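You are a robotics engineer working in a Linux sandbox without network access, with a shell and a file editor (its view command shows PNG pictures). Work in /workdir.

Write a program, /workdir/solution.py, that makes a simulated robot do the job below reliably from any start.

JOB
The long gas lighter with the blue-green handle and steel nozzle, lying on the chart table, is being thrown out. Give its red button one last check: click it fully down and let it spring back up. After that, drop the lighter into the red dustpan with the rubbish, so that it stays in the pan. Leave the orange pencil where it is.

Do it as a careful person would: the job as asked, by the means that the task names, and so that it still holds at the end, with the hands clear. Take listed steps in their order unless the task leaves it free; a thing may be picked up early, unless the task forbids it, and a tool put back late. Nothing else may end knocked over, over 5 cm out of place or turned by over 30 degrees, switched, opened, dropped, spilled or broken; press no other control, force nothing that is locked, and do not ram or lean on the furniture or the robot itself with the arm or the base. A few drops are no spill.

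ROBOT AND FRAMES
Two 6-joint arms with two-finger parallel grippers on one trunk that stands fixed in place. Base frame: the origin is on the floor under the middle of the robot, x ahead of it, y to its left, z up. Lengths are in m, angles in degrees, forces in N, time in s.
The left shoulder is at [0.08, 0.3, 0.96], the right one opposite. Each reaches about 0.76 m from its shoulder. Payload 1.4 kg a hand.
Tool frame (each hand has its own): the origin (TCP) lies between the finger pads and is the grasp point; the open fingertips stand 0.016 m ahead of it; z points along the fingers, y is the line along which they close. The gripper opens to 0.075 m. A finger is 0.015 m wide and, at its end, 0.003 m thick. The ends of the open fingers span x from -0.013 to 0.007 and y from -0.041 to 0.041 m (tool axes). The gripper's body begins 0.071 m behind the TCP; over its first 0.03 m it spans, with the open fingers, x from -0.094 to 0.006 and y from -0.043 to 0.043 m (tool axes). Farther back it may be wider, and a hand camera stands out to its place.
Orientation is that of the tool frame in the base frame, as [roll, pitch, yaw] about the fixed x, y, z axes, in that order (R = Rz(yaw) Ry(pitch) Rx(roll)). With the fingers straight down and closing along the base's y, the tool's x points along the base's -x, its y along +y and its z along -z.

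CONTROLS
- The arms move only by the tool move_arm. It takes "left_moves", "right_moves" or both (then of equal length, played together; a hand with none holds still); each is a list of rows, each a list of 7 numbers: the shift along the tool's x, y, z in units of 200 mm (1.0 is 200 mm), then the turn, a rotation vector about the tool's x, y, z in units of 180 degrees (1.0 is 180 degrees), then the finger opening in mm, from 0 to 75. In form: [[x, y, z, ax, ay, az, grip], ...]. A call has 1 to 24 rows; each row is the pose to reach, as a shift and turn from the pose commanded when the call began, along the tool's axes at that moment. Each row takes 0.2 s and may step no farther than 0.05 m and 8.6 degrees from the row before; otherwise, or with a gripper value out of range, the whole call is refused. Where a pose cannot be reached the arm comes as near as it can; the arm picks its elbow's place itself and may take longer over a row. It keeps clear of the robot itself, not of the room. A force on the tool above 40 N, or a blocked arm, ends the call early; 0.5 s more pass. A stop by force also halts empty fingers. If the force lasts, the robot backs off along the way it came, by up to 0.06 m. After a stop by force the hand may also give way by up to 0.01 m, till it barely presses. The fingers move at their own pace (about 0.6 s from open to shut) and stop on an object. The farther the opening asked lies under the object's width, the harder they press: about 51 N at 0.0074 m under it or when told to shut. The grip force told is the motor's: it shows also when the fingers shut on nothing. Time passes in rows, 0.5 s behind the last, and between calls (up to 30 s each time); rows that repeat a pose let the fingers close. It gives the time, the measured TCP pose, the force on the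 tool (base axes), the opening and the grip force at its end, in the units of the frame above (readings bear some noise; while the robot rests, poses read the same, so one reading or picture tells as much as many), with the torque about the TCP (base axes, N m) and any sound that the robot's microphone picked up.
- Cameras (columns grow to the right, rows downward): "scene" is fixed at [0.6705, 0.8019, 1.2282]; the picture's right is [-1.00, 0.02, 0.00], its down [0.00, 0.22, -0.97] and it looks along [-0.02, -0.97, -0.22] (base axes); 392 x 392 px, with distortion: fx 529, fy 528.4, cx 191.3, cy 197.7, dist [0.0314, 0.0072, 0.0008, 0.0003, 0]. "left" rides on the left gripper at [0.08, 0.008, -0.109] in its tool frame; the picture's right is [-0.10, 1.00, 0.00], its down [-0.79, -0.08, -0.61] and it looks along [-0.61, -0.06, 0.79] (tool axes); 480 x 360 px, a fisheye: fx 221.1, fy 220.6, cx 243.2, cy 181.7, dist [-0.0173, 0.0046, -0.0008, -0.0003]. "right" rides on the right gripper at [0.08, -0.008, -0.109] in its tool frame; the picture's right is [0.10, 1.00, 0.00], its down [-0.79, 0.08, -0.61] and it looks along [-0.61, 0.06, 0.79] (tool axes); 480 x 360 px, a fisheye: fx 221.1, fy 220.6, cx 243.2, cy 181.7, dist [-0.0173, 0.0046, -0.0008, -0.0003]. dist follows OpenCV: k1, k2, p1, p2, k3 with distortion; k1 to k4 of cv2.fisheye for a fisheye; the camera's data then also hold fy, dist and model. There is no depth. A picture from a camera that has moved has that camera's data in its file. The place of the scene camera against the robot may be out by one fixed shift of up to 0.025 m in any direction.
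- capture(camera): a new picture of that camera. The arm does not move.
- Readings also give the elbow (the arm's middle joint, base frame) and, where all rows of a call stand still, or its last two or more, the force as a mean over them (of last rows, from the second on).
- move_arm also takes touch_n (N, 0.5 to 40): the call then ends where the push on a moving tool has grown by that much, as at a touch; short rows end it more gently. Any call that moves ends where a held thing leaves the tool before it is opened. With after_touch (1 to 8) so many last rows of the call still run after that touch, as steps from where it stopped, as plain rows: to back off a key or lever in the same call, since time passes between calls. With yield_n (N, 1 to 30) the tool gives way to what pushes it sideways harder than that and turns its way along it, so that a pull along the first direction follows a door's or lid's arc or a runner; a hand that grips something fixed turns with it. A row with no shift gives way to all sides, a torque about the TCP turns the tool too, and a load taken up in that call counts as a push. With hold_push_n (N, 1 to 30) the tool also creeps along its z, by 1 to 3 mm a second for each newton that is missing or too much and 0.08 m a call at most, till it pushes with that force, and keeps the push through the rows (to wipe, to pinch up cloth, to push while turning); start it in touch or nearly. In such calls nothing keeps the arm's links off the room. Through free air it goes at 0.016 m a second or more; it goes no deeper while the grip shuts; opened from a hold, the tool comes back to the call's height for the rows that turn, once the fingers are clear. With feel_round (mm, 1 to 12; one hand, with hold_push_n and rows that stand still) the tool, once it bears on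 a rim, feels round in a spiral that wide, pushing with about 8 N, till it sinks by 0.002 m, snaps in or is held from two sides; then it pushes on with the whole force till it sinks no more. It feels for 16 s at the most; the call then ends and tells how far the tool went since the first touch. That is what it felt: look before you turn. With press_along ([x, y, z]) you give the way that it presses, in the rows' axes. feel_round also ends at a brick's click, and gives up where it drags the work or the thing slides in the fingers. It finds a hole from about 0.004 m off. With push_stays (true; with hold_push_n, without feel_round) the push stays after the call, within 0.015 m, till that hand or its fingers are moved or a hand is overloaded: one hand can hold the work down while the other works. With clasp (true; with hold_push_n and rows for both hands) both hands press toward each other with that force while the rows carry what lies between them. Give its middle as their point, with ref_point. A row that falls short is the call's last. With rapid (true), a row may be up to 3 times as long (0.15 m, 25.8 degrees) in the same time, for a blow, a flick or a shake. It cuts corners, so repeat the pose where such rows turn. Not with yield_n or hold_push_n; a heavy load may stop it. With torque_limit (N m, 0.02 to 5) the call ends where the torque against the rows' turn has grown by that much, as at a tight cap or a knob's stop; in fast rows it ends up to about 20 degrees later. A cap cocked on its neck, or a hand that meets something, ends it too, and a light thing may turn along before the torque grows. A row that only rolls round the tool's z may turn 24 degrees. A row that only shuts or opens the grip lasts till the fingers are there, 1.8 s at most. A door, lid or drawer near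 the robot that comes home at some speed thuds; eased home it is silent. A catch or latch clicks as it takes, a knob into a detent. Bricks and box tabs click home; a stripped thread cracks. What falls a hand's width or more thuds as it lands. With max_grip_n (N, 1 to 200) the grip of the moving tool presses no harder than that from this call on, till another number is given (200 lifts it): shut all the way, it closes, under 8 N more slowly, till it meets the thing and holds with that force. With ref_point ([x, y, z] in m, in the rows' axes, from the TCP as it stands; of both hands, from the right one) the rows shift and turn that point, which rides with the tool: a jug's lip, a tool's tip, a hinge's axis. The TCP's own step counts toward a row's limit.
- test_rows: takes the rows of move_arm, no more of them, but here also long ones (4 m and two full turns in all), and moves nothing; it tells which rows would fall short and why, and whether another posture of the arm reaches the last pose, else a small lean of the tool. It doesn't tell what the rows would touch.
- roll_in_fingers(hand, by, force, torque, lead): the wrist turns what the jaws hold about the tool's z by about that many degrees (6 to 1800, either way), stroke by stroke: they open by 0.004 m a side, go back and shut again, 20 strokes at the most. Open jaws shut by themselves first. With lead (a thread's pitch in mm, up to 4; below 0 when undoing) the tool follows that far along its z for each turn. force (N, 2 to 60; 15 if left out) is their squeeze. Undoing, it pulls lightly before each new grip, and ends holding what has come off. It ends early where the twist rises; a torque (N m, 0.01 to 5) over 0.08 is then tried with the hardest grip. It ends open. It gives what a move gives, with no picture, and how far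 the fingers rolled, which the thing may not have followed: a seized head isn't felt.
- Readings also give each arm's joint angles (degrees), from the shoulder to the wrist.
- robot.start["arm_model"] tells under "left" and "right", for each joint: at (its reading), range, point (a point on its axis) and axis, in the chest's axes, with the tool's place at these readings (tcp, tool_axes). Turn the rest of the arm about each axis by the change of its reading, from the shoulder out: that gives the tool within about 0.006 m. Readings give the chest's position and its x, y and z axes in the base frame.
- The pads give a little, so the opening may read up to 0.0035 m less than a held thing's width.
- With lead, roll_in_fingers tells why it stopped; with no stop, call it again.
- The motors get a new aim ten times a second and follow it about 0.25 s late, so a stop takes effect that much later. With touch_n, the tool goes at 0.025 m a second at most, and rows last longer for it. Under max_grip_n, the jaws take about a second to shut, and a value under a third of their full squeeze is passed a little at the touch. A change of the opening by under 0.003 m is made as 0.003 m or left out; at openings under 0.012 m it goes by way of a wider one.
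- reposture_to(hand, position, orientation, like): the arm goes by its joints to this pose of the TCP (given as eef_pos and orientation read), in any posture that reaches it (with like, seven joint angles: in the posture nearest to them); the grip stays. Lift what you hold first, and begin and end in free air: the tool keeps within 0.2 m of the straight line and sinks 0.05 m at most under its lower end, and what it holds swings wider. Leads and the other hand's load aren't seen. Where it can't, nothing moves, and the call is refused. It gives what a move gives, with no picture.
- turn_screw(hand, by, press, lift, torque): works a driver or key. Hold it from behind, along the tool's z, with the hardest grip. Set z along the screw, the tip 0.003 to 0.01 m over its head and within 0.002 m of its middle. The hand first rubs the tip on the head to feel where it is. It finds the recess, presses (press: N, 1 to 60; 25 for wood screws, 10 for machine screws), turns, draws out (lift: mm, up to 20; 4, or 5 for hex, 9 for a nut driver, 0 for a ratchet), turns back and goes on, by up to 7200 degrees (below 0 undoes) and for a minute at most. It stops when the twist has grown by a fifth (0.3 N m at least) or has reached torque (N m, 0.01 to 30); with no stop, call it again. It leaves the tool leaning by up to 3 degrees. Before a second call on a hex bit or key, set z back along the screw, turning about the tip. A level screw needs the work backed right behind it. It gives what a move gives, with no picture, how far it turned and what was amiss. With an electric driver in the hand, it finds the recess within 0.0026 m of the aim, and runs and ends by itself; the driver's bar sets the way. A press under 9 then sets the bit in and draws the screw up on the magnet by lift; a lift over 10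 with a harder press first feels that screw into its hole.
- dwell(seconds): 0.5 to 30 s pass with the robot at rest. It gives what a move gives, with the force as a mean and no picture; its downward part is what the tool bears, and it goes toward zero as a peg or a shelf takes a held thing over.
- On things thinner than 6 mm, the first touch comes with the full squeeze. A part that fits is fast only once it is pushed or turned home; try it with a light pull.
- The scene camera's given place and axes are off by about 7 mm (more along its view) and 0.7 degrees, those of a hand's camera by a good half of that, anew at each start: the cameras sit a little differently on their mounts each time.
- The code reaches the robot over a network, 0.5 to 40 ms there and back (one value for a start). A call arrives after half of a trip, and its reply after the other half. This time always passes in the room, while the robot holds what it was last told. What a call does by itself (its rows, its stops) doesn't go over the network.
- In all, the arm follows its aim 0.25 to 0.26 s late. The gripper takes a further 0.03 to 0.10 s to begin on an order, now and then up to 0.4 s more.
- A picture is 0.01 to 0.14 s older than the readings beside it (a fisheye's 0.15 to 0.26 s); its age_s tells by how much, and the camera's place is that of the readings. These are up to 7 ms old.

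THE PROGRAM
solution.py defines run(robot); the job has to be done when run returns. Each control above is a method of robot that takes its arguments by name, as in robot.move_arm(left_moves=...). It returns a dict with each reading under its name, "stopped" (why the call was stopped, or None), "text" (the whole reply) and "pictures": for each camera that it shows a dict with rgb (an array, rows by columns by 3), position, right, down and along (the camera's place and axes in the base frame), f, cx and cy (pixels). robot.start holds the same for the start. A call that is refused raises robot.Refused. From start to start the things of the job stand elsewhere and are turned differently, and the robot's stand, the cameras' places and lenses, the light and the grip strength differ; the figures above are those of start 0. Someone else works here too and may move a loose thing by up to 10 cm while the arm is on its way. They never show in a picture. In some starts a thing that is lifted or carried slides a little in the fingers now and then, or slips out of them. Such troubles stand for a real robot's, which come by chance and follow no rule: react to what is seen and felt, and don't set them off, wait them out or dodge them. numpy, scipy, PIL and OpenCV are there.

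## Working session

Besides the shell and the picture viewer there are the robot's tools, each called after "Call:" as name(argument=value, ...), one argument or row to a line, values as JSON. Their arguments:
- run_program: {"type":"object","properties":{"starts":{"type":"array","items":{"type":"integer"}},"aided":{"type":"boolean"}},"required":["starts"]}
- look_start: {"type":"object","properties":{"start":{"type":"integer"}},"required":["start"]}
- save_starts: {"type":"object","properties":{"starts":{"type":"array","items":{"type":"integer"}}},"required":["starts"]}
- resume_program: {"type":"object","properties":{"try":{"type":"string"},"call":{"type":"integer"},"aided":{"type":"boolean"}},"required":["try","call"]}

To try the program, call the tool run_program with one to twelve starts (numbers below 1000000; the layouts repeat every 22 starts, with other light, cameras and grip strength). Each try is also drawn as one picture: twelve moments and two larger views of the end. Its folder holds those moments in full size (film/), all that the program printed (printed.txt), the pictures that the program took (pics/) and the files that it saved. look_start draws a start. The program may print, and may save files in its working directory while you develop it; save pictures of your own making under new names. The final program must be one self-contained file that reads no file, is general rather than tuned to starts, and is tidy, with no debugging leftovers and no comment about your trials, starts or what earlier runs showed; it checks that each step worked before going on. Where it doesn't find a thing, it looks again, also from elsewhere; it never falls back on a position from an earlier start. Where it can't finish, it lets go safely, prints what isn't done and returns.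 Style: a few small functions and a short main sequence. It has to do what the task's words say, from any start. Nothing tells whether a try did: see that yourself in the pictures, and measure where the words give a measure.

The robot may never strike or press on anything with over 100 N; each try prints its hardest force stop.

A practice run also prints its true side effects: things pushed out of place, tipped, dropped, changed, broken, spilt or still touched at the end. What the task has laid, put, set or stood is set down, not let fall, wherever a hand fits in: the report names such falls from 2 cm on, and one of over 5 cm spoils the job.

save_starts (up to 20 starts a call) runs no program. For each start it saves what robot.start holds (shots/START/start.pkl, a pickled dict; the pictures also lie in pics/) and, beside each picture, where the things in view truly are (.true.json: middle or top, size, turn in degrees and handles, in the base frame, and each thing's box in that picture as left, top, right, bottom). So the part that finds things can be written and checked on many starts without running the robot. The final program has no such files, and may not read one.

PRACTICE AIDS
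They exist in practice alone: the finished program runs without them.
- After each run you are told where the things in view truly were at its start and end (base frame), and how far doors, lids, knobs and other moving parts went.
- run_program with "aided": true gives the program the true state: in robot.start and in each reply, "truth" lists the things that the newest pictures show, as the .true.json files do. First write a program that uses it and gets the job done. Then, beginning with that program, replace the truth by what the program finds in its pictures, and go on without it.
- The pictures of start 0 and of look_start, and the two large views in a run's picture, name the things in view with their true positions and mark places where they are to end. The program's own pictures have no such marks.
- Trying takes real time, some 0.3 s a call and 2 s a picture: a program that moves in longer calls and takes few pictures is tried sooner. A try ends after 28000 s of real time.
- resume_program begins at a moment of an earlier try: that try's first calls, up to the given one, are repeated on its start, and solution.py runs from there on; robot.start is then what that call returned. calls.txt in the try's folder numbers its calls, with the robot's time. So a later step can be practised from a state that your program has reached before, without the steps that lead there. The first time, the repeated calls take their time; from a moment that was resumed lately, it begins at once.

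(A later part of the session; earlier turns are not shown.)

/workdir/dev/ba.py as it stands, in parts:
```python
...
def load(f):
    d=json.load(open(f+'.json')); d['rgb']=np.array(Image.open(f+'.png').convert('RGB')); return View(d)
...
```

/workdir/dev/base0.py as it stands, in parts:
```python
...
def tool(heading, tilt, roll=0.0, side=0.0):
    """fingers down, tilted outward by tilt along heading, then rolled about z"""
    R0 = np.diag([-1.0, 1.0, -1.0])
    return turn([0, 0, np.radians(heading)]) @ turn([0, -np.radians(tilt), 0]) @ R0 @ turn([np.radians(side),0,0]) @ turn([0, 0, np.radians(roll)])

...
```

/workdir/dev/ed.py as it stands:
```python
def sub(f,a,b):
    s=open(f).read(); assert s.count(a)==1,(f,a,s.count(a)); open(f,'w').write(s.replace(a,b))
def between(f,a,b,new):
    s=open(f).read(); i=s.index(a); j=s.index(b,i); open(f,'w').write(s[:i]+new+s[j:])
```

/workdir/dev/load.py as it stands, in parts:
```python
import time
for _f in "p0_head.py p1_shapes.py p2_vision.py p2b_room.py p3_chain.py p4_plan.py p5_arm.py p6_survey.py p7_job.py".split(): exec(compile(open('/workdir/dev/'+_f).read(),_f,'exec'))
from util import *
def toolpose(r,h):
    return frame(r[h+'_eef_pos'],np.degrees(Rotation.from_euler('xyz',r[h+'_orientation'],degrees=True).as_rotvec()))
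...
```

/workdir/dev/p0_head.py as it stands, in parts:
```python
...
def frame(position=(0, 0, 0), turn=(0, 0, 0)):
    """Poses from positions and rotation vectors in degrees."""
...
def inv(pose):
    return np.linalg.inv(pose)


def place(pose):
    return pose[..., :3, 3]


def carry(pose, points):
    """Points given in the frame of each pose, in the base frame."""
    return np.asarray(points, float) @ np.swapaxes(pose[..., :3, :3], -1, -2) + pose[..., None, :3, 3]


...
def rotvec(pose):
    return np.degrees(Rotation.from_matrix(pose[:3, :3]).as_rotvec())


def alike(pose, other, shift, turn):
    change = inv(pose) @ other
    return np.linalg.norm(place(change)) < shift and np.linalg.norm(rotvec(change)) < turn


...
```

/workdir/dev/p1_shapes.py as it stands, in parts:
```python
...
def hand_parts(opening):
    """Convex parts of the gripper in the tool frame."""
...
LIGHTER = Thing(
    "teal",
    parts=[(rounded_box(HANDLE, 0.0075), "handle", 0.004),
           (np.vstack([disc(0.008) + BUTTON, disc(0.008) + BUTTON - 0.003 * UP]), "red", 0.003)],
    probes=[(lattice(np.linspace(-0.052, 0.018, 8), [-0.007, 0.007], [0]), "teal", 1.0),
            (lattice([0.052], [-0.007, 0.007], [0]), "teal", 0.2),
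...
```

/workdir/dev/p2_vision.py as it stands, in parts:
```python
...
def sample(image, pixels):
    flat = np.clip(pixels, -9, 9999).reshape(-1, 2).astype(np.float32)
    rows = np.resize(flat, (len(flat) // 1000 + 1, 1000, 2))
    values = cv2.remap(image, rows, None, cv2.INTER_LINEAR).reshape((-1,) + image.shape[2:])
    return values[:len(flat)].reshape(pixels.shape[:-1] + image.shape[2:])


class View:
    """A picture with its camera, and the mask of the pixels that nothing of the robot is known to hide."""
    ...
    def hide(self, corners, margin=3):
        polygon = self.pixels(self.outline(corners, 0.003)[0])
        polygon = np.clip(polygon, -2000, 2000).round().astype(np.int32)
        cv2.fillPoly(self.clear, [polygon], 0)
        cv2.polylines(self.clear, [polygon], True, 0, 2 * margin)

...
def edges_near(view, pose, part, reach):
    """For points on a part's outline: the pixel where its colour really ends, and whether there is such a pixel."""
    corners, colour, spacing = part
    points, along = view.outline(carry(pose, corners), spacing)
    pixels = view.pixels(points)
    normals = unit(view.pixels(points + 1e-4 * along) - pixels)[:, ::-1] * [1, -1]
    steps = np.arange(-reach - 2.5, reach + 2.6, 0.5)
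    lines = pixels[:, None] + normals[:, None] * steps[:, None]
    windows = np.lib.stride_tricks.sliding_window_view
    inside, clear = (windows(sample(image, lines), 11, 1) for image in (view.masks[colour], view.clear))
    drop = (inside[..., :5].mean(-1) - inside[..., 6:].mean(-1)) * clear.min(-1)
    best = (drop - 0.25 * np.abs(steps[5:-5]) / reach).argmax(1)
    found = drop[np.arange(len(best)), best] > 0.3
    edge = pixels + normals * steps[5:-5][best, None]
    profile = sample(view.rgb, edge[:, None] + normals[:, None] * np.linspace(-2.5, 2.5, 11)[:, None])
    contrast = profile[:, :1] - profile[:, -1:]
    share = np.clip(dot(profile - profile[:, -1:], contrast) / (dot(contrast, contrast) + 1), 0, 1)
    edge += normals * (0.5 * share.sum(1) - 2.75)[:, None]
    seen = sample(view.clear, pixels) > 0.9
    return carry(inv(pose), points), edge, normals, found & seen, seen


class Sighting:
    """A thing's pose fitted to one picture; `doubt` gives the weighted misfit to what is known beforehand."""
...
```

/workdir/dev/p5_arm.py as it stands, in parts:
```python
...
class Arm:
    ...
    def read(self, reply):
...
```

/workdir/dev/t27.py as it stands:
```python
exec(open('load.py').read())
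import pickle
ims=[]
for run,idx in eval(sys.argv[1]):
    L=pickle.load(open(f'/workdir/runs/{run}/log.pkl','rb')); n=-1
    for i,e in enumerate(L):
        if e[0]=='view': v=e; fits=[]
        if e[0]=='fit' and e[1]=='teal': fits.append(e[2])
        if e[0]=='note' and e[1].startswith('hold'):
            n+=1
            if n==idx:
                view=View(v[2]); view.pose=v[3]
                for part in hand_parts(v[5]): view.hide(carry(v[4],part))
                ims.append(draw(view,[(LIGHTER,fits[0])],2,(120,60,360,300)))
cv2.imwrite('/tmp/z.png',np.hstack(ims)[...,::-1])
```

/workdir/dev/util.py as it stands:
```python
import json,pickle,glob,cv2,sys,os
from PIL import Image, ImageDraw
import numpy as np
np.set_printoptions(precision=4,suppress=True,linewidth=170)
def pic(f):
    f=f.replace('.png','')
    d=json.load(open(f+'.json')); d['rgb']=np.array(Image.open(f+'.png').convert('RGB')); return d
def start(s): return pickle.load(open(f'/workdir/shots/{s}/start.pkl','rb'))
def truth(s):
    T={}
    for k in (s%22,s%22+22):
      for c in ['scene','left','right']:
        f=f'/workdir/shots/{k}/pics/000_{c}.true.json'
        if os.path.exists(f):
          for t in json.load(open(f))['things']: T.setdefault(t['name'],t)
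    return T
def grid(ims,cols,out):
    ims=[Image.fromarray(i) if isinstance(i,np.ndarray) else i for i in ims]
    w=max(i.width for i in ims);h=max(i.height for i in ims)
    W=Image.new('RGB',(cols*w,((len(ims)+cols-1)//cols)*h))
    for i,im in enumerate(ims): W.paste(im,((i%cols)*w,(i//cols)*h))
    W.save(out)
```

```bash
cd /workdir/dev; cat > t31.py <<'E'
exec(open('load.py').read())
import pickle,glob
def sight(view,pose):
    def doubt(other):
        change=inv(pose)@other; return np.r_[place(change)/0.008,rotvec(change)/5]
    return Sighting(view,LIGHTER,pose,doubt)
out=[]
for path in sorted(glob.glob('/workdir/runs/009*/log.pkl')+glob.glob('/workdir/runs/01*/log.pkl')):
    L=pickle.load(open(path,'rb')); line=path.split('/')[-2]
    for i,e in enumerate(L):
        if e[0]=='view': v=e; fits=[]
        if e[0]=='fit' and e[1]=='teal': fits.append(e[2])
        if e[0]=='note' and e[1].startswith('hold') and fits:
            view=View(v[2]); view.pose=v[3]
            for part in hand_parts(v[5]): view.hide(carry(v[4],part))
            s=sight(view,fits[0]); w=sight(view,fits[0]@frame([0.02,0,0.02],[0,35,0]))
            line+=f' {s.match:.2f}/{s.seen:.2f}'+(f'(x{w.match:.2f})' if not alike(s.pose,w.pose,.006,6) and w.match>.5 else '')
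    print(line)
E
python t31.py > /tmp/a.txt; python - <<'E'
from ed import *
sub('p2_vision.py',"    seen = sample(view.clear, pixels) > 0.9\n","    seen = clear[:, len(steps) // 2 - 5].min(-1) > 0.9\n")
E
python t31.py > /tmp/b.txt; paste -d'\n' /tmp/a.txt /tmp/b.txt | cut -c1-150
```

```text
009_start11 0.91/0.55 0.91/0.59 0.77/0.65 0.97/0.38 0.89/0.39 1.00/0.29
009_start11 0.96/0.51 0.94/0.54 0.84/0.59 1.00/0.35 0.94/0.35 1.00/0.29
009_start2 0.85/0.55 0.81/0.56 0.74/0.55 0.74/0.55 0.91/0.56(x0.51) 0.83/0.55
009_start2 0.93/0.44 0.78/0.47 0.75/0.45 0.75/0.45 0.93/0.45(x0.60) 0.80/0.45
009_start3 0.89/0.72 0.83/0.72 0.84/0.71
009_start3 0.91/0.69 0.84/0.69 0.83/0.68
009_start5 0.70/0.58 0.75/0.63 0.77/0.63 0.80/0.62 0.81/0.62
009_start5 0.71/0.43(x0.63) 0.86/0.45 0.88/0.45 0.86/0.45(x0.52) 0.89/0.46(x0.65)
009_start6 0.52/0.68 0.45/0.74
009_start6 0.50/0.62 0.49/0.62
009_start8 0.80/0.52(x0.54) 0.94/0.49(x0.51) 0.74/0.36 0.53/0.35 0.53/0.32
009_start8 0.93/0.43(x0.59) 0.95/0.41(x0.65) 0.86/0.29 0.61/0.29 0.64/0.26
010_start10 0.79/0.73 0.51/0.73
010_start10 0.80/0.65 0.53/0.65
010_start12 0.80/0.56(x0.52) 0.79/0.55
010_start12 0.89/0.45(x0.57) 0.84/0.45
010_start13 0.78/0.57 0.55/0.58
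010_start13 0.83/0.48 0.57/0.51
010_start14 0.89/0.67(x0.59) 0.85/0.67(x0.53)
010_start14 0.90/0.61(x0.68) 0.87/0.61(x0.61)
010_start15 0.91/0.55 0.87/0.57 0.93/0.57
010_start15 0.95/0.44 0.93/0.45 0.93/0.45
010_start16
010_start16
010_start7 0.50/0.56 0.51/0.57
010_start7 0.50/0.48 0.52/0.50
010_start9 0.88/0.57 0.49/0.58(x0.56) 0.45/0.79 0.60/0.59(x0.51)
010_start9 0.94/0.52(x0.51) 0.56/0.53(x0.60) 0.43/0.71(x0.57) 0.65/0.55(x0.52)
011_start10 0.90/0.58 0.95/0.57
011_start10 0.94/0.54 0.94/0.53
011_start16 0.43/0.71 0.57/0.70 0.82/0.62(x0.53) 0.82/0.62
011_start16 0.51/0.59 0.63/0.54 0.87/0.56 0.87/0.56
011_start17 0.84/0.57 0.88/0.58
011_start17 0.92/0.49(x0.60) 0.94/0.48(x0.58)
011_start20 0.91/0.56 0.41/0.61
011_start20 0.96/0.46 0.45/0.55
012_start16
012_start16
```

```bash
cd /workdir/dev; sed -i 's/cv2.imwrite.*/grid(ims,3,"\/tmp\/z.png")/; s/ims.append(draw(view,\[(LIGHTER,fits\[0\])\],2,(120,60,360,300)))/ims.append(draw(view,[(LIGHTER,fits[0])],2,(140,90,340,270)))/' t27.py; grep -n "def grid" -A6 util.py; python t27.py "[('009_start6',0),('009_start6',1),('010_start7',0),('011_start16',1),('011_start20',1),('010_start13',1)]"
```

```text
17:def grid(ims,cols,out):
18-    ims=[Image.fromarray(i) if isinstance(i,np.ndarray) else i for i in ims]
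19-    w=max(i.width for i in ims);h=max(i.height for i in ims)
20-    W=Image.new('RGB',(cols*w,((len(ims)+cols-1)//cols)*h))
21-    for i,im in enumerate(ims): W.paste(im,((i%cols)*w,(i//cols)*h))
22-    W.save(out)
```

View /tmp/z.png

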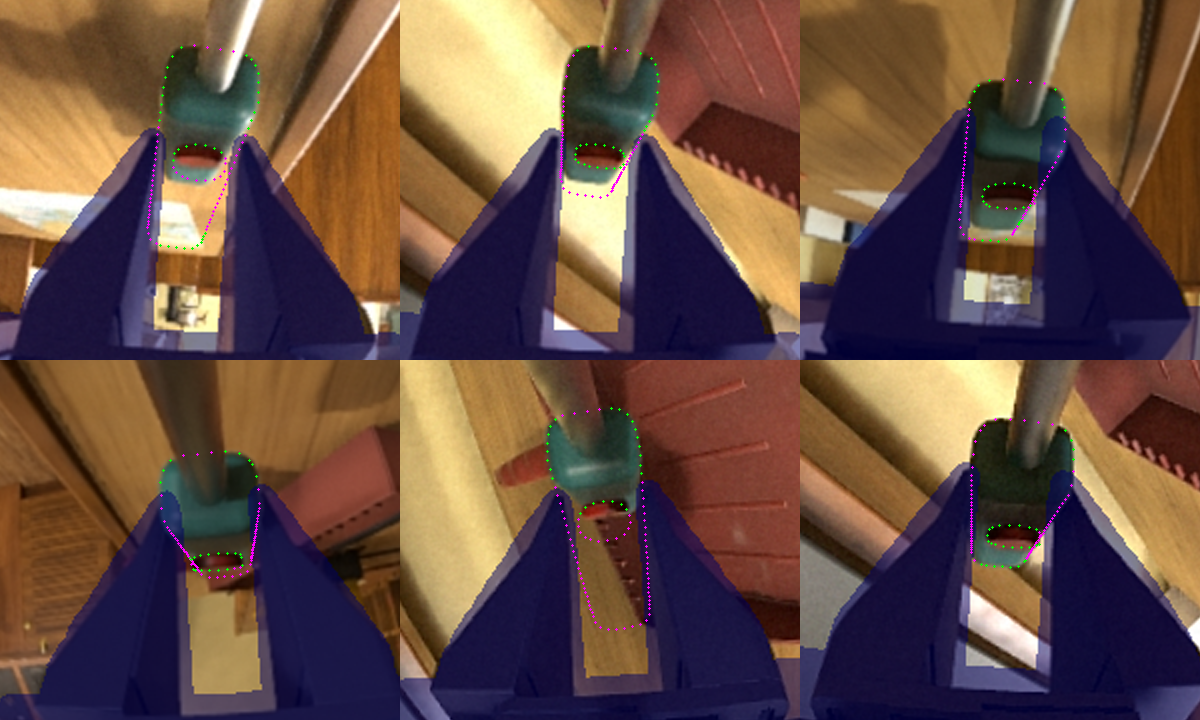

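```bash
cd /workdir/dev; cat > piv.py <<'E'
exec(open('load.py').read())
import pickle,glob
for path in sorted(sum([glob.glob(f'/workdir/runs/{a}*/log.pkl') for a in sys.argv[1:]],[])):
    L=pickle.load(open(path,'rb')); line=''; last=None; ref=None; prev=None
    for e in L:
        if e[0]=='note' and e[1].startswith('before grip'): line+='\n   x='+e[1].split('] [')[1].split()[0]+':'; ref=None
        if e[0]=='note' and e[1].startswith('hold'): line+=' H'
        if e[0]=='read' and 0.005<e[2][e[1]+'_gripper_width']<0.036 and e[2][e[1]+'_gripper_force']>10:
            T={t['name']:t for t in e[2].get('truth',[])}
            if 'long gas lighter' not in T or e[2]['time']==prev: continue
            prev=e[2]['time']; tool=toolpose(e[2],e[1]); c=carry(inv(tool),[T['long gas lighter']['centre']])[0]
            if 'lighter button' not in T: continue
            b=carry(inv(tool),[T['lighter button']['centre']])[0]; ax=np.array(T['lighter button']['axis'])@tool[:3,:3]
            a=np.degrees(np.arctan2(ax[0],ax[2]))
            if ref is None: ref=(a,b)
            line+=f' {a-ref[0]:.0f}({1000*(b-ref[1])[0]:.0f},{1000*(b-ref[1])[2]:.0f})'
    print(path.split('/')[-2],line)
E
python piv.py 009 010 011 | cut -c1-200
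```

```text
009_start11 
   x=7.2: 0(0,0) -0(0,-0) -0(0,-0) H -0(1,-1) -2(1,6) -2(-0,7) -2(-1,7) H -2(-0,7) -2(-0,8) -2(-0,8)
   x=2.8: 0(0,0) 0(-1,1) 0(-1,1) H
   x=-6.1: 0(0,0) -6(0,0) -6(0,0) H 7(0,0) -11(-5,0) 4(-2,1) -1(-2,1) -3(-2,1) H 10(-0,2) -4(-0,2) -4(-0,2) H 1(-3,-1) 1(-4,0) 8(-4,-1)
009_start2 
   x=37.2: 0(0,0)
   x=37.2: 0(0,0) -0(0,1) -0(0,1) H 2(1,4) -1(-3,5) 1(1,2) 1(1,2) H 0(-2,3) 0(-2,3) H 0(-2,4) H 0(-3,4) 0(-3,4) H 0(-1,4) 0(-1,4) 0(-1,4) H 0(-4,4) 0(-4,5)
009_start3 
   x=1.8: 0(0,0) -0(1,2) -0(1,2) H 0(1,2) 1(9,2) 1(9,2) H 1(10,2) 1(10,2) H 1(9,1) 1(8,2)
009_start5 
   x=38.2: 0(0,0) 0(1,1) 0(1,0) H 2(2,2) 2(-6,6) 3(-4,4) 2(-5,5) H 2(-5,5) H 3(-4,7) 3(-5,8) H 4(-3,6) 4(-3,6) H 4(-5,6) 3(-4,6)
009_start6 
   x=39.1: 0(0,0) 6(10,16) 6(10,15) H 7(9,14) 6(10,8) 6(12,9) 6(12,10) H 6(16,15) 4(15,13) 4(15,12) 4(16,14) 4(14,12) 3(15,14)
009_start8 
   x=9.1: 0(0,0) -0(-0,-0) -0(-0,-0) H -0(-0,-1) 2(-3,2) 2(-4,1) 2(-3,2) H 2(-3,2) 2(-4,3)
   x=-9.1: 0(0,0) -0(1,1) 1(-0,2) H -5(1,2) 19(-5,7) 16(-4,6) 16(-4,6) H 14(-2,8) 13(-4,8) 13(-4,8) H 14(-4,8) 13(-6,7) 14(-6,6)
010_start10 
   x=39.1: 0(0,0) 0(2,1) 0(1,1) H 0(1,1) 1(-3,-4) 0(-2,-4) 0(-2,-4) H 1(-2,-3) 4(-2,-2)
010_start12 
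   x=38.2: 0(0,0) 2(-0,2) 2(0,2) H 2(0,2) 5(-6,2) 5(-6,3) 5(-6,2) H 5(-6,4) 4(-7,2)
010_start13 
   x=39.1: 0(0,0) -0(1,1) -0(1,1) H -0(1,-1) 2(1,-3) 3(3,-3) 3(4,-3) H 3(4,-1) 3(4,-2) 3(4,-1)
010_start14 
   x=1.8: 0(0,0) -0(0,0) -0(-1,1) H 0(-1,1) -1(1,2) -1(1,1) -1(1,1) H -1(2,1) -0(1,1)
010_start15 
   x=37.2: 0(0,0) 0(0,0) 0(0,-0) H 3(2,3) 3(3,5) 3(2,5) 3(2,5) H 3(4,5) 2(6,6) 2(6,6) H 2(5,5) 2(5,5) 3(5,4)
010_start16 
010_start7 
   x=39.1: 0(0,0) 0(-0,1) 0(-0,1) H 1(1,2) 7(3,3) 7(2,3) 7(2,3) H 7(3,3) 7(3,3)
010_start9 
   x=38.2: 0(0,0) 0(0,0) 0(0,0) H 0(-3,-2) -1(9,-6) 0(7,-3) 0(7,-3) H 0(7,-1) 1(-3,7) 1(-3,6) 1(-3,6) H 1(-4,6) 0(7,-2) 0(8,-2) 0(8,-2) H 0(9,-3) 1(9,-3) 1(9,-2) 0(9,-3)
011_start10 
   x=8.2: 0(0,0) 1(0,1) 1(0,1) H 0(1,3) 0(-2,4) 0(-1,3) 0(-1,3) H 0(0,2) 0(0,3) 0(-0,3)
011_start16 
   x=39.1: 0(0,0)
   x=39.1: 0(0,0) 0(2,1) 0(2,1) H 0(3,2) 8(5,4) 8(5,3) 8(5,3) H 8(4,2) 8(4,2)
   x=-32.2: 0(0,0) 0(1,1) 0(1,1) H 0(1,-0) 2(4,1) 3(4,1) 2(4,0) H 2(5,2) 2(5,1)
011_start17 
   x=38.2: 0(0,0) 0(-0,0) 0(-1,1) H 0(-1,-2) 3(-7,2) 3(-9,4) 3(-9,4) H 3(-9,5) 4(-7,4)
011_start20 
   x=37.2: 0(0,0) 0(1,-0) 0(1,-0) H 28(5,20) 30(2,23) 30(1,24) 30(1,24) H 29(-1,23) 26(-1,23)
```

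```bash
cd /workdir/dev; ls; cat build.sh; wc -l p*.py
```

```text
ba.py
bak1
base0.py
bench.py
brief.sh
btn.py
build.sh
cam.py
cmdlog.py
col.py
e1.py
e2.py
ed.py
kin.py
lagfit.py
lagfit2.py
lagfit3.py
load.py
lv.py
moved.py
p0_head.py
p1_shapes.py
p2_vision.py
p2b_room.py
p3_chain.py
p4_plan.py
p5_arm.py
p6_survey.py
p7_job.py
p9_debug.py
piv.py
rect.py
sheet.py
snd.py
st.py
stiff.py
t1.py
t10.py
t11.py
t12.py
t13.py
t14.py
t15.py
t16.py
t17.py
t18.py
t19.py
t2.py
t20.py
t21.py
t22.py
t23.py
t24.py
t25.py
t26.py
t27.py
t28.py
t29.py
t3.py
t30.py
t31.py
t4.py
t5.py
t6.py
t7.py
t8.py
t9.py
util.py
x1.py
x2.py
x3.py
zoom.py
#!/bin/bash
cd /workdir/dev
P="p0_head.py p1_shapes.py p2_vision.py p2b_room.py p3_chain.py p4_plan.py p5_arm.py p6_survey.py p7_job.py"
if [ "$1" = final ]; then cat $P | grep -v '#dbg$' > ../solution.py; else cat $P p9_debug.py $2 > ../solution.py; fi
python -m py_compile ../solution.py && wc -l ../solution.py
   89 p0_head.py
   77 p1_shapes.py
  234 p2_vision.py
   32 p2b_room.py
   78 p3_chain.py
  259 p4_plan.py
  110 p5_arm.py
  142 p6_survey.py
  200 p7_job.py
   14 p9_debug.py
   17 piv.py
 1252 total
```

```bash
cd /workdir/dev; cat p0_head.py p1_shapes.py p2_vision.py
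```

```text
"""Click the gas lighter's button once, then put the lighter into the dustpan.

Things are found by fitting their outlines to camera pictures. Poses are 4 x 4 matrices in the base frame.
"""
import contextlib
import functools
import itertools

import cv2
import numpy as np
from scipy.optimize import least_squares
from scipy.spatial.transform import Rotation

TABLE = 0.88
UP = np.array([0.0, 0.0, 1.0])


LOG = [] #dbg
def fmt(x): #dbg
    if isinstance(x, (tuple, list)): return '(' + ' '.join(map(fmt, x)) + ')' #dbg
    if isinstance(x, np.ndarray): return np.array2string(x, precision=1, suppress_small=True, max_line_width=200) #dbg
    return f'{x:.2f}' if isinstance(x, (float, np.floating)) else str(x) #dbg
def note(*a): LOG.append(('note', ' '.join(map(fmt, a)))) #dbg
class Trouble(Exception):
    """A step could not be done."""


# ---------------------------------------------------------------- geometry

def unit(v):
    return v / np.maximum(np.linalg.norm(v, axis=-1, keepdims=True), 1e-12)


def dot(a, b):
    return (a * b).sum(-1)


def frame(position=(0, 0, 0), turn=(0, 0, 0)):
    """Poses from positions and rotation vectors in degrees."""
    position, turn = np.broadcast_arrays(np.asarray(position, float), np.asarray(turn, float))
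    pose = np.zeros(position.shape[:-1] + (4, 4))
    pose[..., :3, :3] = Rotation.from_rotvec(np.radians(turn).reshape(-1, 3)).as_matrix().reshape(pose[..., :3, :3].shape)
    pose[..., :3, 3] = position
    pose[..., 3, 3] = 1
    return pose


def about(axis, degrees):
    return frame(turn=np.multiply.outer(degrees, np.eye(3)["xyz".index(axis)]))


def inv(pose):
    return np.linalg.inv(pose)


def place(pose):
    return pose[..., :3, 3]


def carry(pose, points):
    """Points given in the frame of each pose, in the base frame."""
    return np.asarray(points, float) @ np.swapaxes(pose[..., :3, :3], -1, -2) + pose[..., None, :3, 3]


def raised(pose, height):
    return frame(np.multiply.outer(height, UP)) @ pose


def rotvec(pose):
    return np.degrees(Rotation.from_matrix(pose[:3, :3]).as_rotvec())


def alike(pose, other, shift, turn):
    change = inv(pose) @ other
    return np.linalg.norm(place(change)) < shift and np.linalg.norm(rotvec(change)) < turn


def bearing(v):
    return np.degrees(np.arctan2(v[..., 1], v[..., 0]))


def lattice(*axes):
    return np.array(list(itertools.product(*axes)), float)


def ramp(value, low, high):
    return np.clip((value - low) / (high - low), 0, 1)


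# ---------------------------------------------------------------- shapes

# The lighter's frame: origin in the middle of the handle, x towards the nozzle, z through the button.
HANDLE = np.array([0.060, 0.014, 0.012])
BUTTON = np.array([0.035, 0.0, 0.019])
NOZZLE_END = 0.195
# The pan's frame: origin on the table under the middle of the floor, x towards the lip.
PAN_BACK, PAN_KNEE, PAN_STEP, PAN_LIP, PAN_GRIP = -0.086, -0.037, 0.087, 0.130, -0.213
PAN_SIDE, PAN_HEIGHT, PAN_TOP, STEP_HEIGHT = 0.1225, 0.047, 0.064, 0.009
FINGERTIP = np.array([0.001, 0.0, 0.016])


def rounded_box(half, radius):
    ball = unit(lattice([0.01, 0.6, 1], [0.01, 0.6, 1], [0.01, 0.6, 1]))
    return (lattice([-1, 1], [-1, 1], [-1, 1])[:, None] * (half - radius + radius * ball)).reshape(-1, 3)


def disc(radius, count=16):
    angles = np.linspace(0, 2 * np.pi, count, endpoint=False)
    return radius * np.stack([np.cos(angles), np.sin(angles), 0 * angles], -1)


def mirrored(points):
    return np.vstack([points, np.multiply(points, [1, -1, 1])])


NOZZLE = np.vstack([disc(0.005, 8)[:, ::-1] + [x, 0, 0] for x in (HANDLE[0], NOZZLE_END)])


def hand_parts(opening):
    """Convex parts of the gripper in the tool frame."""
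    blade = np.array([[0.007, 0.003, 0.016], [-0.005, 0.003, 0.016], [0.007, 0.022, -0.05], [-0.06, 0.022, -0.04],
                      [0.007, 0.022, -0.07], [-0.06, 0.022, -0.07]])
    root = lattice([-0.094, -0.045], [0.022], [-0.04, -0.07])
    fingers = [(np.vstack([part, part * [1, 0, 1]]) + [0, opening / 2, 0]) * [1, side, 1]
               for part in (blade, root) for side in (1, -1)]
    body = lattice([-0.094, 0.007], [-0.045, 0.045], [-0.06, -0.09])
    barrel = np.vstack([disc(0.03, 8) + [-0.044, 0, z] for z in (-0.09, -0.15, -0.2)])
    return fingers + [body, barrel]


class Thing:
    """What a thing looks like: convex parts with their colours, and weighted probes for a coarse search."""

    def __init__(self, colour, parts, probes, rests, span):
        self.colour, self.parts, self.rests, self.span = colour, parts, rests, span
        self.probes = [(np.array(points, float), colour, weight) for points, colour, weight in probes]


LIGHTER = Thing(
    "teal",
    parts=[(rounded_box(HANDLE, 0.0075), "handle", 0.004),
           (np.vstack([disc(0.008) + BUTTON, disc(0.008) + BUTTON - 0.003 * UP]), "red", 0.003)],
    probes=[(lattice(np.linspace(-0.052, 0.018, 8), [-0.007, 0.007], [0]), "teal", 1.0),
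            (lattice([0.052], [-0.007, 0.007], [0]), "teal", 0.2),
            (disc(0.003, 4) + BUTTON - 0.002 * UP, "button", 0.3),
            (lattice(np.linspace(0.08, 0.18, 6), [0], [0]), "pale", 0.1),
            (lattice([-0.05, -0.02, 0.02, 0.05], [-0.03, 0.03], [-0.01]), "teal", -0.6),
            (lattice([-0.08, 0.08], [0], [0]), "teal", -0.4)],
    rests=[frame([0, 0, HANDLE[2]])] + [frame([0, 0, HANDLE[1]], [roll, 0, 0]) for roll in (90, -90)],
    span=0.03)

PAN = Thing(
    "red",
    parts=[(mirrored([[PAN_BACK, PAN_SIDE, 0], [PAN_BACK, PAN_SIDE, PAN_HEIGHT], [PAN_KNEE, PAN_SIDE, PAN_HEIGHT],
                      [PAN_LIP, PAN_SIDE, 0]]), "pan", 0.008),
           (mirrored([[PAN_STEP, 0.119, STEP_HEIGHT], [PAN_STEP, 0.119, 0.002], [PAN_LIP, 0.12, 0]]), "dark", 0.008)],
    probes=[(lattice(np.linspace(-0.07, 0.07, 5), np.linspace(-0.105, 0.105, 7), [0.005]), "red", 0.7),
            (lattice(np.linspace(-0.195, -0.105, 5), [0], [0.047]), "red", 0.15),
            (lattice([0.1, 0.118], np.linspace(-0.1, 0.1, 6), [0.004]), "dark", 0.45),
            (lattice([0.1, 0.118, 0.15], np.linspace(-0.1, 0.1, 6), [0.004]), "red", -0.4),
            (lattice([-0.06, 0, 0.06], [-0.15, 0.15], [0.025]), "red", -0.3),
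            (lattice([-0.12], [-0.1, -0.05, 0.05, 0.1], [0.04]), "red", -0.3)],
    rests=[frame()],
    span=0.09)


# ---------------------------------------------------------------- seeing

def colour_masks(rgb):
    """Soft masks, 0 to 1, of the colours that matter, and each pixel's tint."""
    r, g, b = np.moveaxis(cv2.GaussianBlur(rgb, (0, 0), 0.7) + 3, -1, 0)
    brightest = np.maximum(r, g)
    teal = ramp(g / r, 1.1, 1.24) * ramp(b / g, 0.62, 0.74) * ramp(b / g, 1.35, 1.2)
    red = ramp((g - b) / np.maximum(r - b, 1), 0.36, 0.26) * ramp(g / r, 0.75, 0.62)
    pale = ramp((brightest - b) / (brightest + 15), 0.41, 0.28) * (1 - teal)
    dark = pale * ramp(brightest, 175, 140)
    return dict(teal=teal, red=red, pale=pale, dark=dark, tint=np.dstack([g / r, b / r]),
                handle=0.62 * ramp(g / r, 0.76, 0.92) + 0.38 * ramp(g / r, 1.02, 1.3),
                button=red * ramp(r / g, 1.7, 2.6),
                pan=np.minimum(red + dark, 1),
                yellow=ramp((g - b) / r, 0.42, 0.5) * ramp(g / r, 0.66, 0.72))


def sample(image, pixels):
    flat = np.clip(pixels, -9, 9999).reshape(-1, 2).astype(np.float32)
    rows = np.resize(flat, (len(flat) // 1000 + 1, 1000, 2))
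    values = cv2.remap(image, rows, None, cv2.INTER_LINEAR).reshape((-1,) + image.shape[2:])
    return values[:len(flat)].reshape(pixels.shape[:-1] + image.shape[2:])


class View:
    """A picture with its camera, and the mask of the pixels that nothing of the robot is known to hide."""

    def __init__(self, picture):
        self.rgb = np.asarray(picture["rgb"], np.float32)
        self.masks = colour_masks(self.rgb)
        axes = Rotation.from_matrix(np.array([picture[k] for k in ("right", "down", "along")]).T)
        self.pose = frame(picture["position"], np.degrees(axes.as_rotvec()))
        self.focal = np.array([picture["f"], picture.get("fy", picture["f"])])
        self.centre = np.array([picture["cx"], picture["cy"]])
        self.fisheye = picture.get("model") == "fisheye"
        self.bend = [*np.array(picture.get("dist", np.zeros(4)))[3 if self.fisheye else 1::-1], 1]
        lit = cv2.blur(self.rgb.max(-1), (3, 3)) > 8 if self.fisheye else np.ones(self.rgb.shape[:2])
        self.clear = cv2.erode(lit.astype(np.float32), np.ones((5, 5)), borderValue=0)

    def pixels(self, points):
        v = (points - place(self.pose)) @ self.pose[:3, :3]
        r = np.maximum(np.hypot(v[..., 0], v[..., 1]), 1e-9)
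        t = np.arctan2(r, v[..., 2]) if self.fisheye else r / np.maximum(v[..., 2], 1e-6)
        return v[..., :2] * (t * np.polyval(self.bend, np.minimum(t * t, 2)) / r)[..., None] * self.focal + self.centre

    def rays(self, pixels):
        d = (pixels - self.centre) / self.focal
        t = s = np.maximum(np.linalg.norm(d, axis=-1), 1e-9)
        for _ in range(4):
            t = s / np.polyval(self.bend, t * t)
        t = t if self.fisheye else np.arctan(t)
        return np.concatenate([d * (np.sin(t) / s)[..., None], np.cos(t)[..., None]], -1) @ self.pose[:3, :3].T

    def on_level(self, pixels, height):
        rays = self.rays(pixels)
        return place(self.pose) + rays * ((height - self.pose[2, 3]) / np.minimum(rays[..., 2:], -1e-3))

    def outline(self, corners, spacing):
        """Points round the silhouette of a convex body, and the direction of the edge at each."""
        rays = unit(corners - place(self.pose))
        middle = unit(rays.mean(0))
        across = unit(np.cross(middle, self.pose[:3, 0] + 0.3 * self.pose[:3, 1]))
        flat = rays @ np.stack([across, np.cross(middle, across)], -1) / np.maximum(rays @ middle, 0.02)[:, None]
        ring = corners[cv2.convexHull((1000 * flat).astype(np.float32), returnPoints=False).ravel()]
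        edges = np.roll(ring, -1, 0) - ring
        ends = np.cumsum(np.linalg.norm(edges, axis=1))
        steps = np.arange(spacing / 2, ends[-1], spacing)
        which = np.searchsorted(ends, steps)
        along = unit(edges[which])
        return ring[which] + edges[which] - along * (ends[which] - steps)[:, None], along

    def hide(self, corners, margin=3):
        polygon = self.pixels(self.outline(corners, 0.003)[0])
        polygon = np.clip(polygon, -2000, 2000).round().astype(np.int32)
        cv2.fillPoly(self.clear, [polygon], 0)
        cv2.polylines(self.clear, [polygon], True, 0, 2 * margin)

    def hide_lighter(self, pose):
        for part in (LIGHTER.parts[0][0], NOZZLE):
            self.hide(carry(pose, part), 8)

    def colour(self, name, points):
        """The colour's strength at points in space, and whether they are in view."""
        pixels = self.pixels(points)
        return sample(self.masks[name], pixels), sample(self.clear, pixels)

    def share(self, name, points):
        """The share of each set of points that is seen to have the colour."""
        return np.multiply(*self.colour(name, points)).mean(-1)


def edges_near(view, pose, part, reach):
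    """For points on a part's outline: the pixel where its colour really ends, and whether there is such a pixel."""
    corners, colour, spacing = part
    points, along = view.outline(carry(pose, corners), spacing)
    pixels = view.pixels(points)
    normals = unit(view.pixels(points + 1e-4 * along) - pixels)[:, ::-1] * [1, -1]
    steps = np.arange(-reach - 2.5, reach + 2.6, 0.5)
    lines = pixels[:, None] + normals[:, None] * steps[:, None]
    windows = np.lib.stride_tricks.sliding_window_view
    inside, clear = (windows(sample(image, lines), 11, 1) for image in (view.masks[colour], view.clear))
    drop = (inside[..., :5].mean(-1) - inside[..., 6:].mean(-1)) * clear.min(-1)
    best = (drop - 0.25 * np.abs(steps[5:-5]) / reach).argmax(1)
    found = drop[np.arange(len(best)), best] > 0.3
    edge = pixels + normals * steps[5:-5][best, None]
    profile = sample(view.rgb, edge[:, None] + normals[:, None] * np.linspace(-2.5, 2.5, 11)[:, None])
    contrast = profile[:, :1] - profile[:, -1:]
    share = np.clip(dot(profile - profile[:, -1:], contrast) / (dot(contrast, contrast) + 1), 0, 1)
    edge += normals * (0.5 * share.sum(1) - 2.75)[:, None]
    seen = clear[:, len(steps) // 2 - 5].min(-1) > 0.9
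    return carry(inv(pose), points), edge, normals, found & seen, seen


class Sighting:
    """A thing's pose fitted to one picture; `doubt` gives the weighted misfit to what is known beforehand."""

    def __init__(self, view, thing, pose, doubt):
        self.view, self.pose = view, pose
        scale = view.focal[0] / np.linalg.norm(place(pose) - place(view.pose))
        for reach in np.maximum(scale * thing.span * np.array([0.3, 0.25, 0.15, 0.08, 0, 0]), 2.5):
            per_part = [edges_near(view, self.pose, part, reach) for part in thing.parts]
            points, edge, normals, found, seen = (np.concatenate(column) for column in zip(*per_part))

            def miss(step):
                return dot(view.pixels(carry(self.moved(step), points)) - edge, normals)

            def cost(step):
                error = miss(step)[found]
                return np.r_[0.7 * error / (1 + (error / (0.35 * reach)) ** 2) ** 0.35, doubt(self.moved(step))]

            step = least_squares(cost, np.zeros(6), max_nfev=12).x
            good = found & (np.abs(miss(step)) < 1.3)
            self.pose = self.moved(step)
        self.seen = seen.mean()
        self.match = good.sum() / max(seen.sum(), 1)
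        self.detail = good[len(per_part[0][0]):].mean()

    def moved(self, step):
        return self.pose @ frame(step[:3] / 1000, step[3:])


def lying(view, rest, pan):
    """The misfit of a pose to a thing that lies level with the pan, or else with the table as the camera has it."""
    def doubt(pose):
        ground = pose @ inv(rest)
        if pan:
            ground = inv(pan.pose) @ ground
            return np.r_[np.degrees(ground[:2, 2]) / 2, (ground[2, 3] - 0.001) / 0.003]
        height = carry(inv(ground), [place(view.pose)])[0, 2]
        return np.r_[np.degrees(ground[:2, 2]) / 3, (height - view.pose[2, 3] + TABLE) / 0.008]
    return doubt


def levelled(pose, rest):
    return frame([*pose[:2, 3], TABLE], [0, 0, bearing(pose[:3, 0])]) @ rest


def guesses(view, thing):
    """The best coarse poses of a thing on the table: one for each large patch of its colour within reach."""
    mask = (view.masks[thing.colour] * view.clear > 0.5).astype(np.uint8)
    count, labels, stats, _ = cv2.connectedComponentsWithStats(mask)
    shifts = np.linspace(-thing.span, thing.span, 9)
    grid = lattice(shifts, shifts, range(0, 360, 10))
    found = []
    for label in 1 + np.argsort(-stats[1:, cv2.CC_STAT_AREA])[:8]:
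        spot = np.median(view.on_level(np.argwhere(labels == label)[:, ::-1], TABLE + 0.015), 0)
        if stats[label, cv2.CC_STAT_AREA] < 30 or spot[0] < 0.05 or np.hypot(*spot[:2]) > 1.15:
            continue
        grounds = frame([*spot[:2], TABLE] + grid * [1, 1, 0], grid * [0, 0, 1])
        for rest in thing.rests:
            score = 0
            for points, colour, weight in thing.probes:
                strength, clear = view.colour(colour, carry(grounds @ rest, points))
                score = score + weight * (clear * (1.3 * strength - 0.3 if weight > 0 else strength)).mean(-1)
            turned = np.cos(np.radians(grid[:, 2] - grid[score.argmax(), 2])) < 0
            found += [(score[k], grounds[k] @ rest, rest) for k in (score.argmax(), (score * turned).argmax())]
    return sorted(found, key=lambda guess: -guess[0])


def find(view, thing, pan=None):
    """The thing as it lies on the table in this picture, or None."""
    sightings = []
    for score, pose, rest in guesses(view, thing)[:4]:
        if score > 0.6:
            sighting = Sighting(view, thing, pose, lying(view, rest, pan))
            sighting.level = levelled(sighting.pose, rest)
            misfit = np.linalg.norm(lying(view, rest, pan)(sighting.pose))
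            sighting.merit = sighting.match * sighting.seen + 0.3 * score + 0.15 * sighting.detail - 0.02 * misfit
            sighting.dbg = (round(float(score), 2), round(float(misfit), 1), [r is rest for r in thing.rests].index(True)) #dbg
            if sighting.match > 0.6 and sighting.seen > 0.45:
                sightings.append(sighting)
    best = max(sightings, key=lambda s: s.merit, default=None) #dbg
    note('find', thing.colour, best and (best.match, best.seen, best.detail, best.merit, best.dbg, 1000 * place(best.level), bearing(best.level[:3, 0]))) #dbg
    return max(sightings, key=lambda sighting: sighting.merit, default=None)


def find_both(view):
    pan = find(view, PAN)
    return find(view, LIGHTER, pan if pan and pan.merit > 1 else None), pan


def track(view, thing, pose, shift=0.008, turn=3.0):
    """The thing near a known pose, or None."""
    def doubt(other):
        change = inv(pose) @ other
        return np.r_[place(change) / shift, rotvec(change) / turn]

    sighting = Sighting(view, thing, pose, doubt)
    if thing is LIGHTER: note('track', thing.colour, sighting.match, sighting.seen, sighting.detail, 1000 * place(inv(pose) @ sighting.pose), rotvec(inv(pose) @ sighting.pose)) #dbg
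    if thing is LIGHTER: LOG.append(('fit', thing.colour, sighting.pose)) #dbg
    return sighting if sighting.match > 0.6 and sighting.seen > 0.2 else None


def track_any(view, thing, poses, shift, turn):
    """The best sighting of a thing near any of several poses, or None."""
    sightings = filter(None, (track(view, thing, pose, shift, turn) for pose in poses))
    return max(sightings, key=lambda sighting: (sighting.match - 0.5) * sighting.seen, default=None)


def fingertips(views, expected_pixels):
    """Pixels of the two open fingertips: the top of what is colourless in all the pictures."""
    chroma = np.max([np.ptp(view.rgb, axis=-1) for view in views], 0)
    tips = []
    for expected in expected_pixels:
        left, top = np.round(expected - [22, 22]).astype(int)
        window = cv2.resize(cv2.GaussianBlur(chroma[top:top + 60, left:left + 45], (0, 0), 0.6), None, fx=4, fy=4)
        level = np.percentile(window, [8, 60]) @ [0.55, 0.45]
        _, labels, stats, _ = cv2.connectedComponentsWithStats((window < level).astype(np.uint8))
        finger = np.argwhere(labels == 1 + stats[1:, cv2.CC_STAT_AREA].argmax())
        apex = finger[finger[:, 0] <= finger[:, 0].min() + 8]
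        tips.append([left + (apex[:, 1].mean() - 1.5) / 4, top + (apex[:, 0].min() - 2) / 4])
    return np.array(tips)
```

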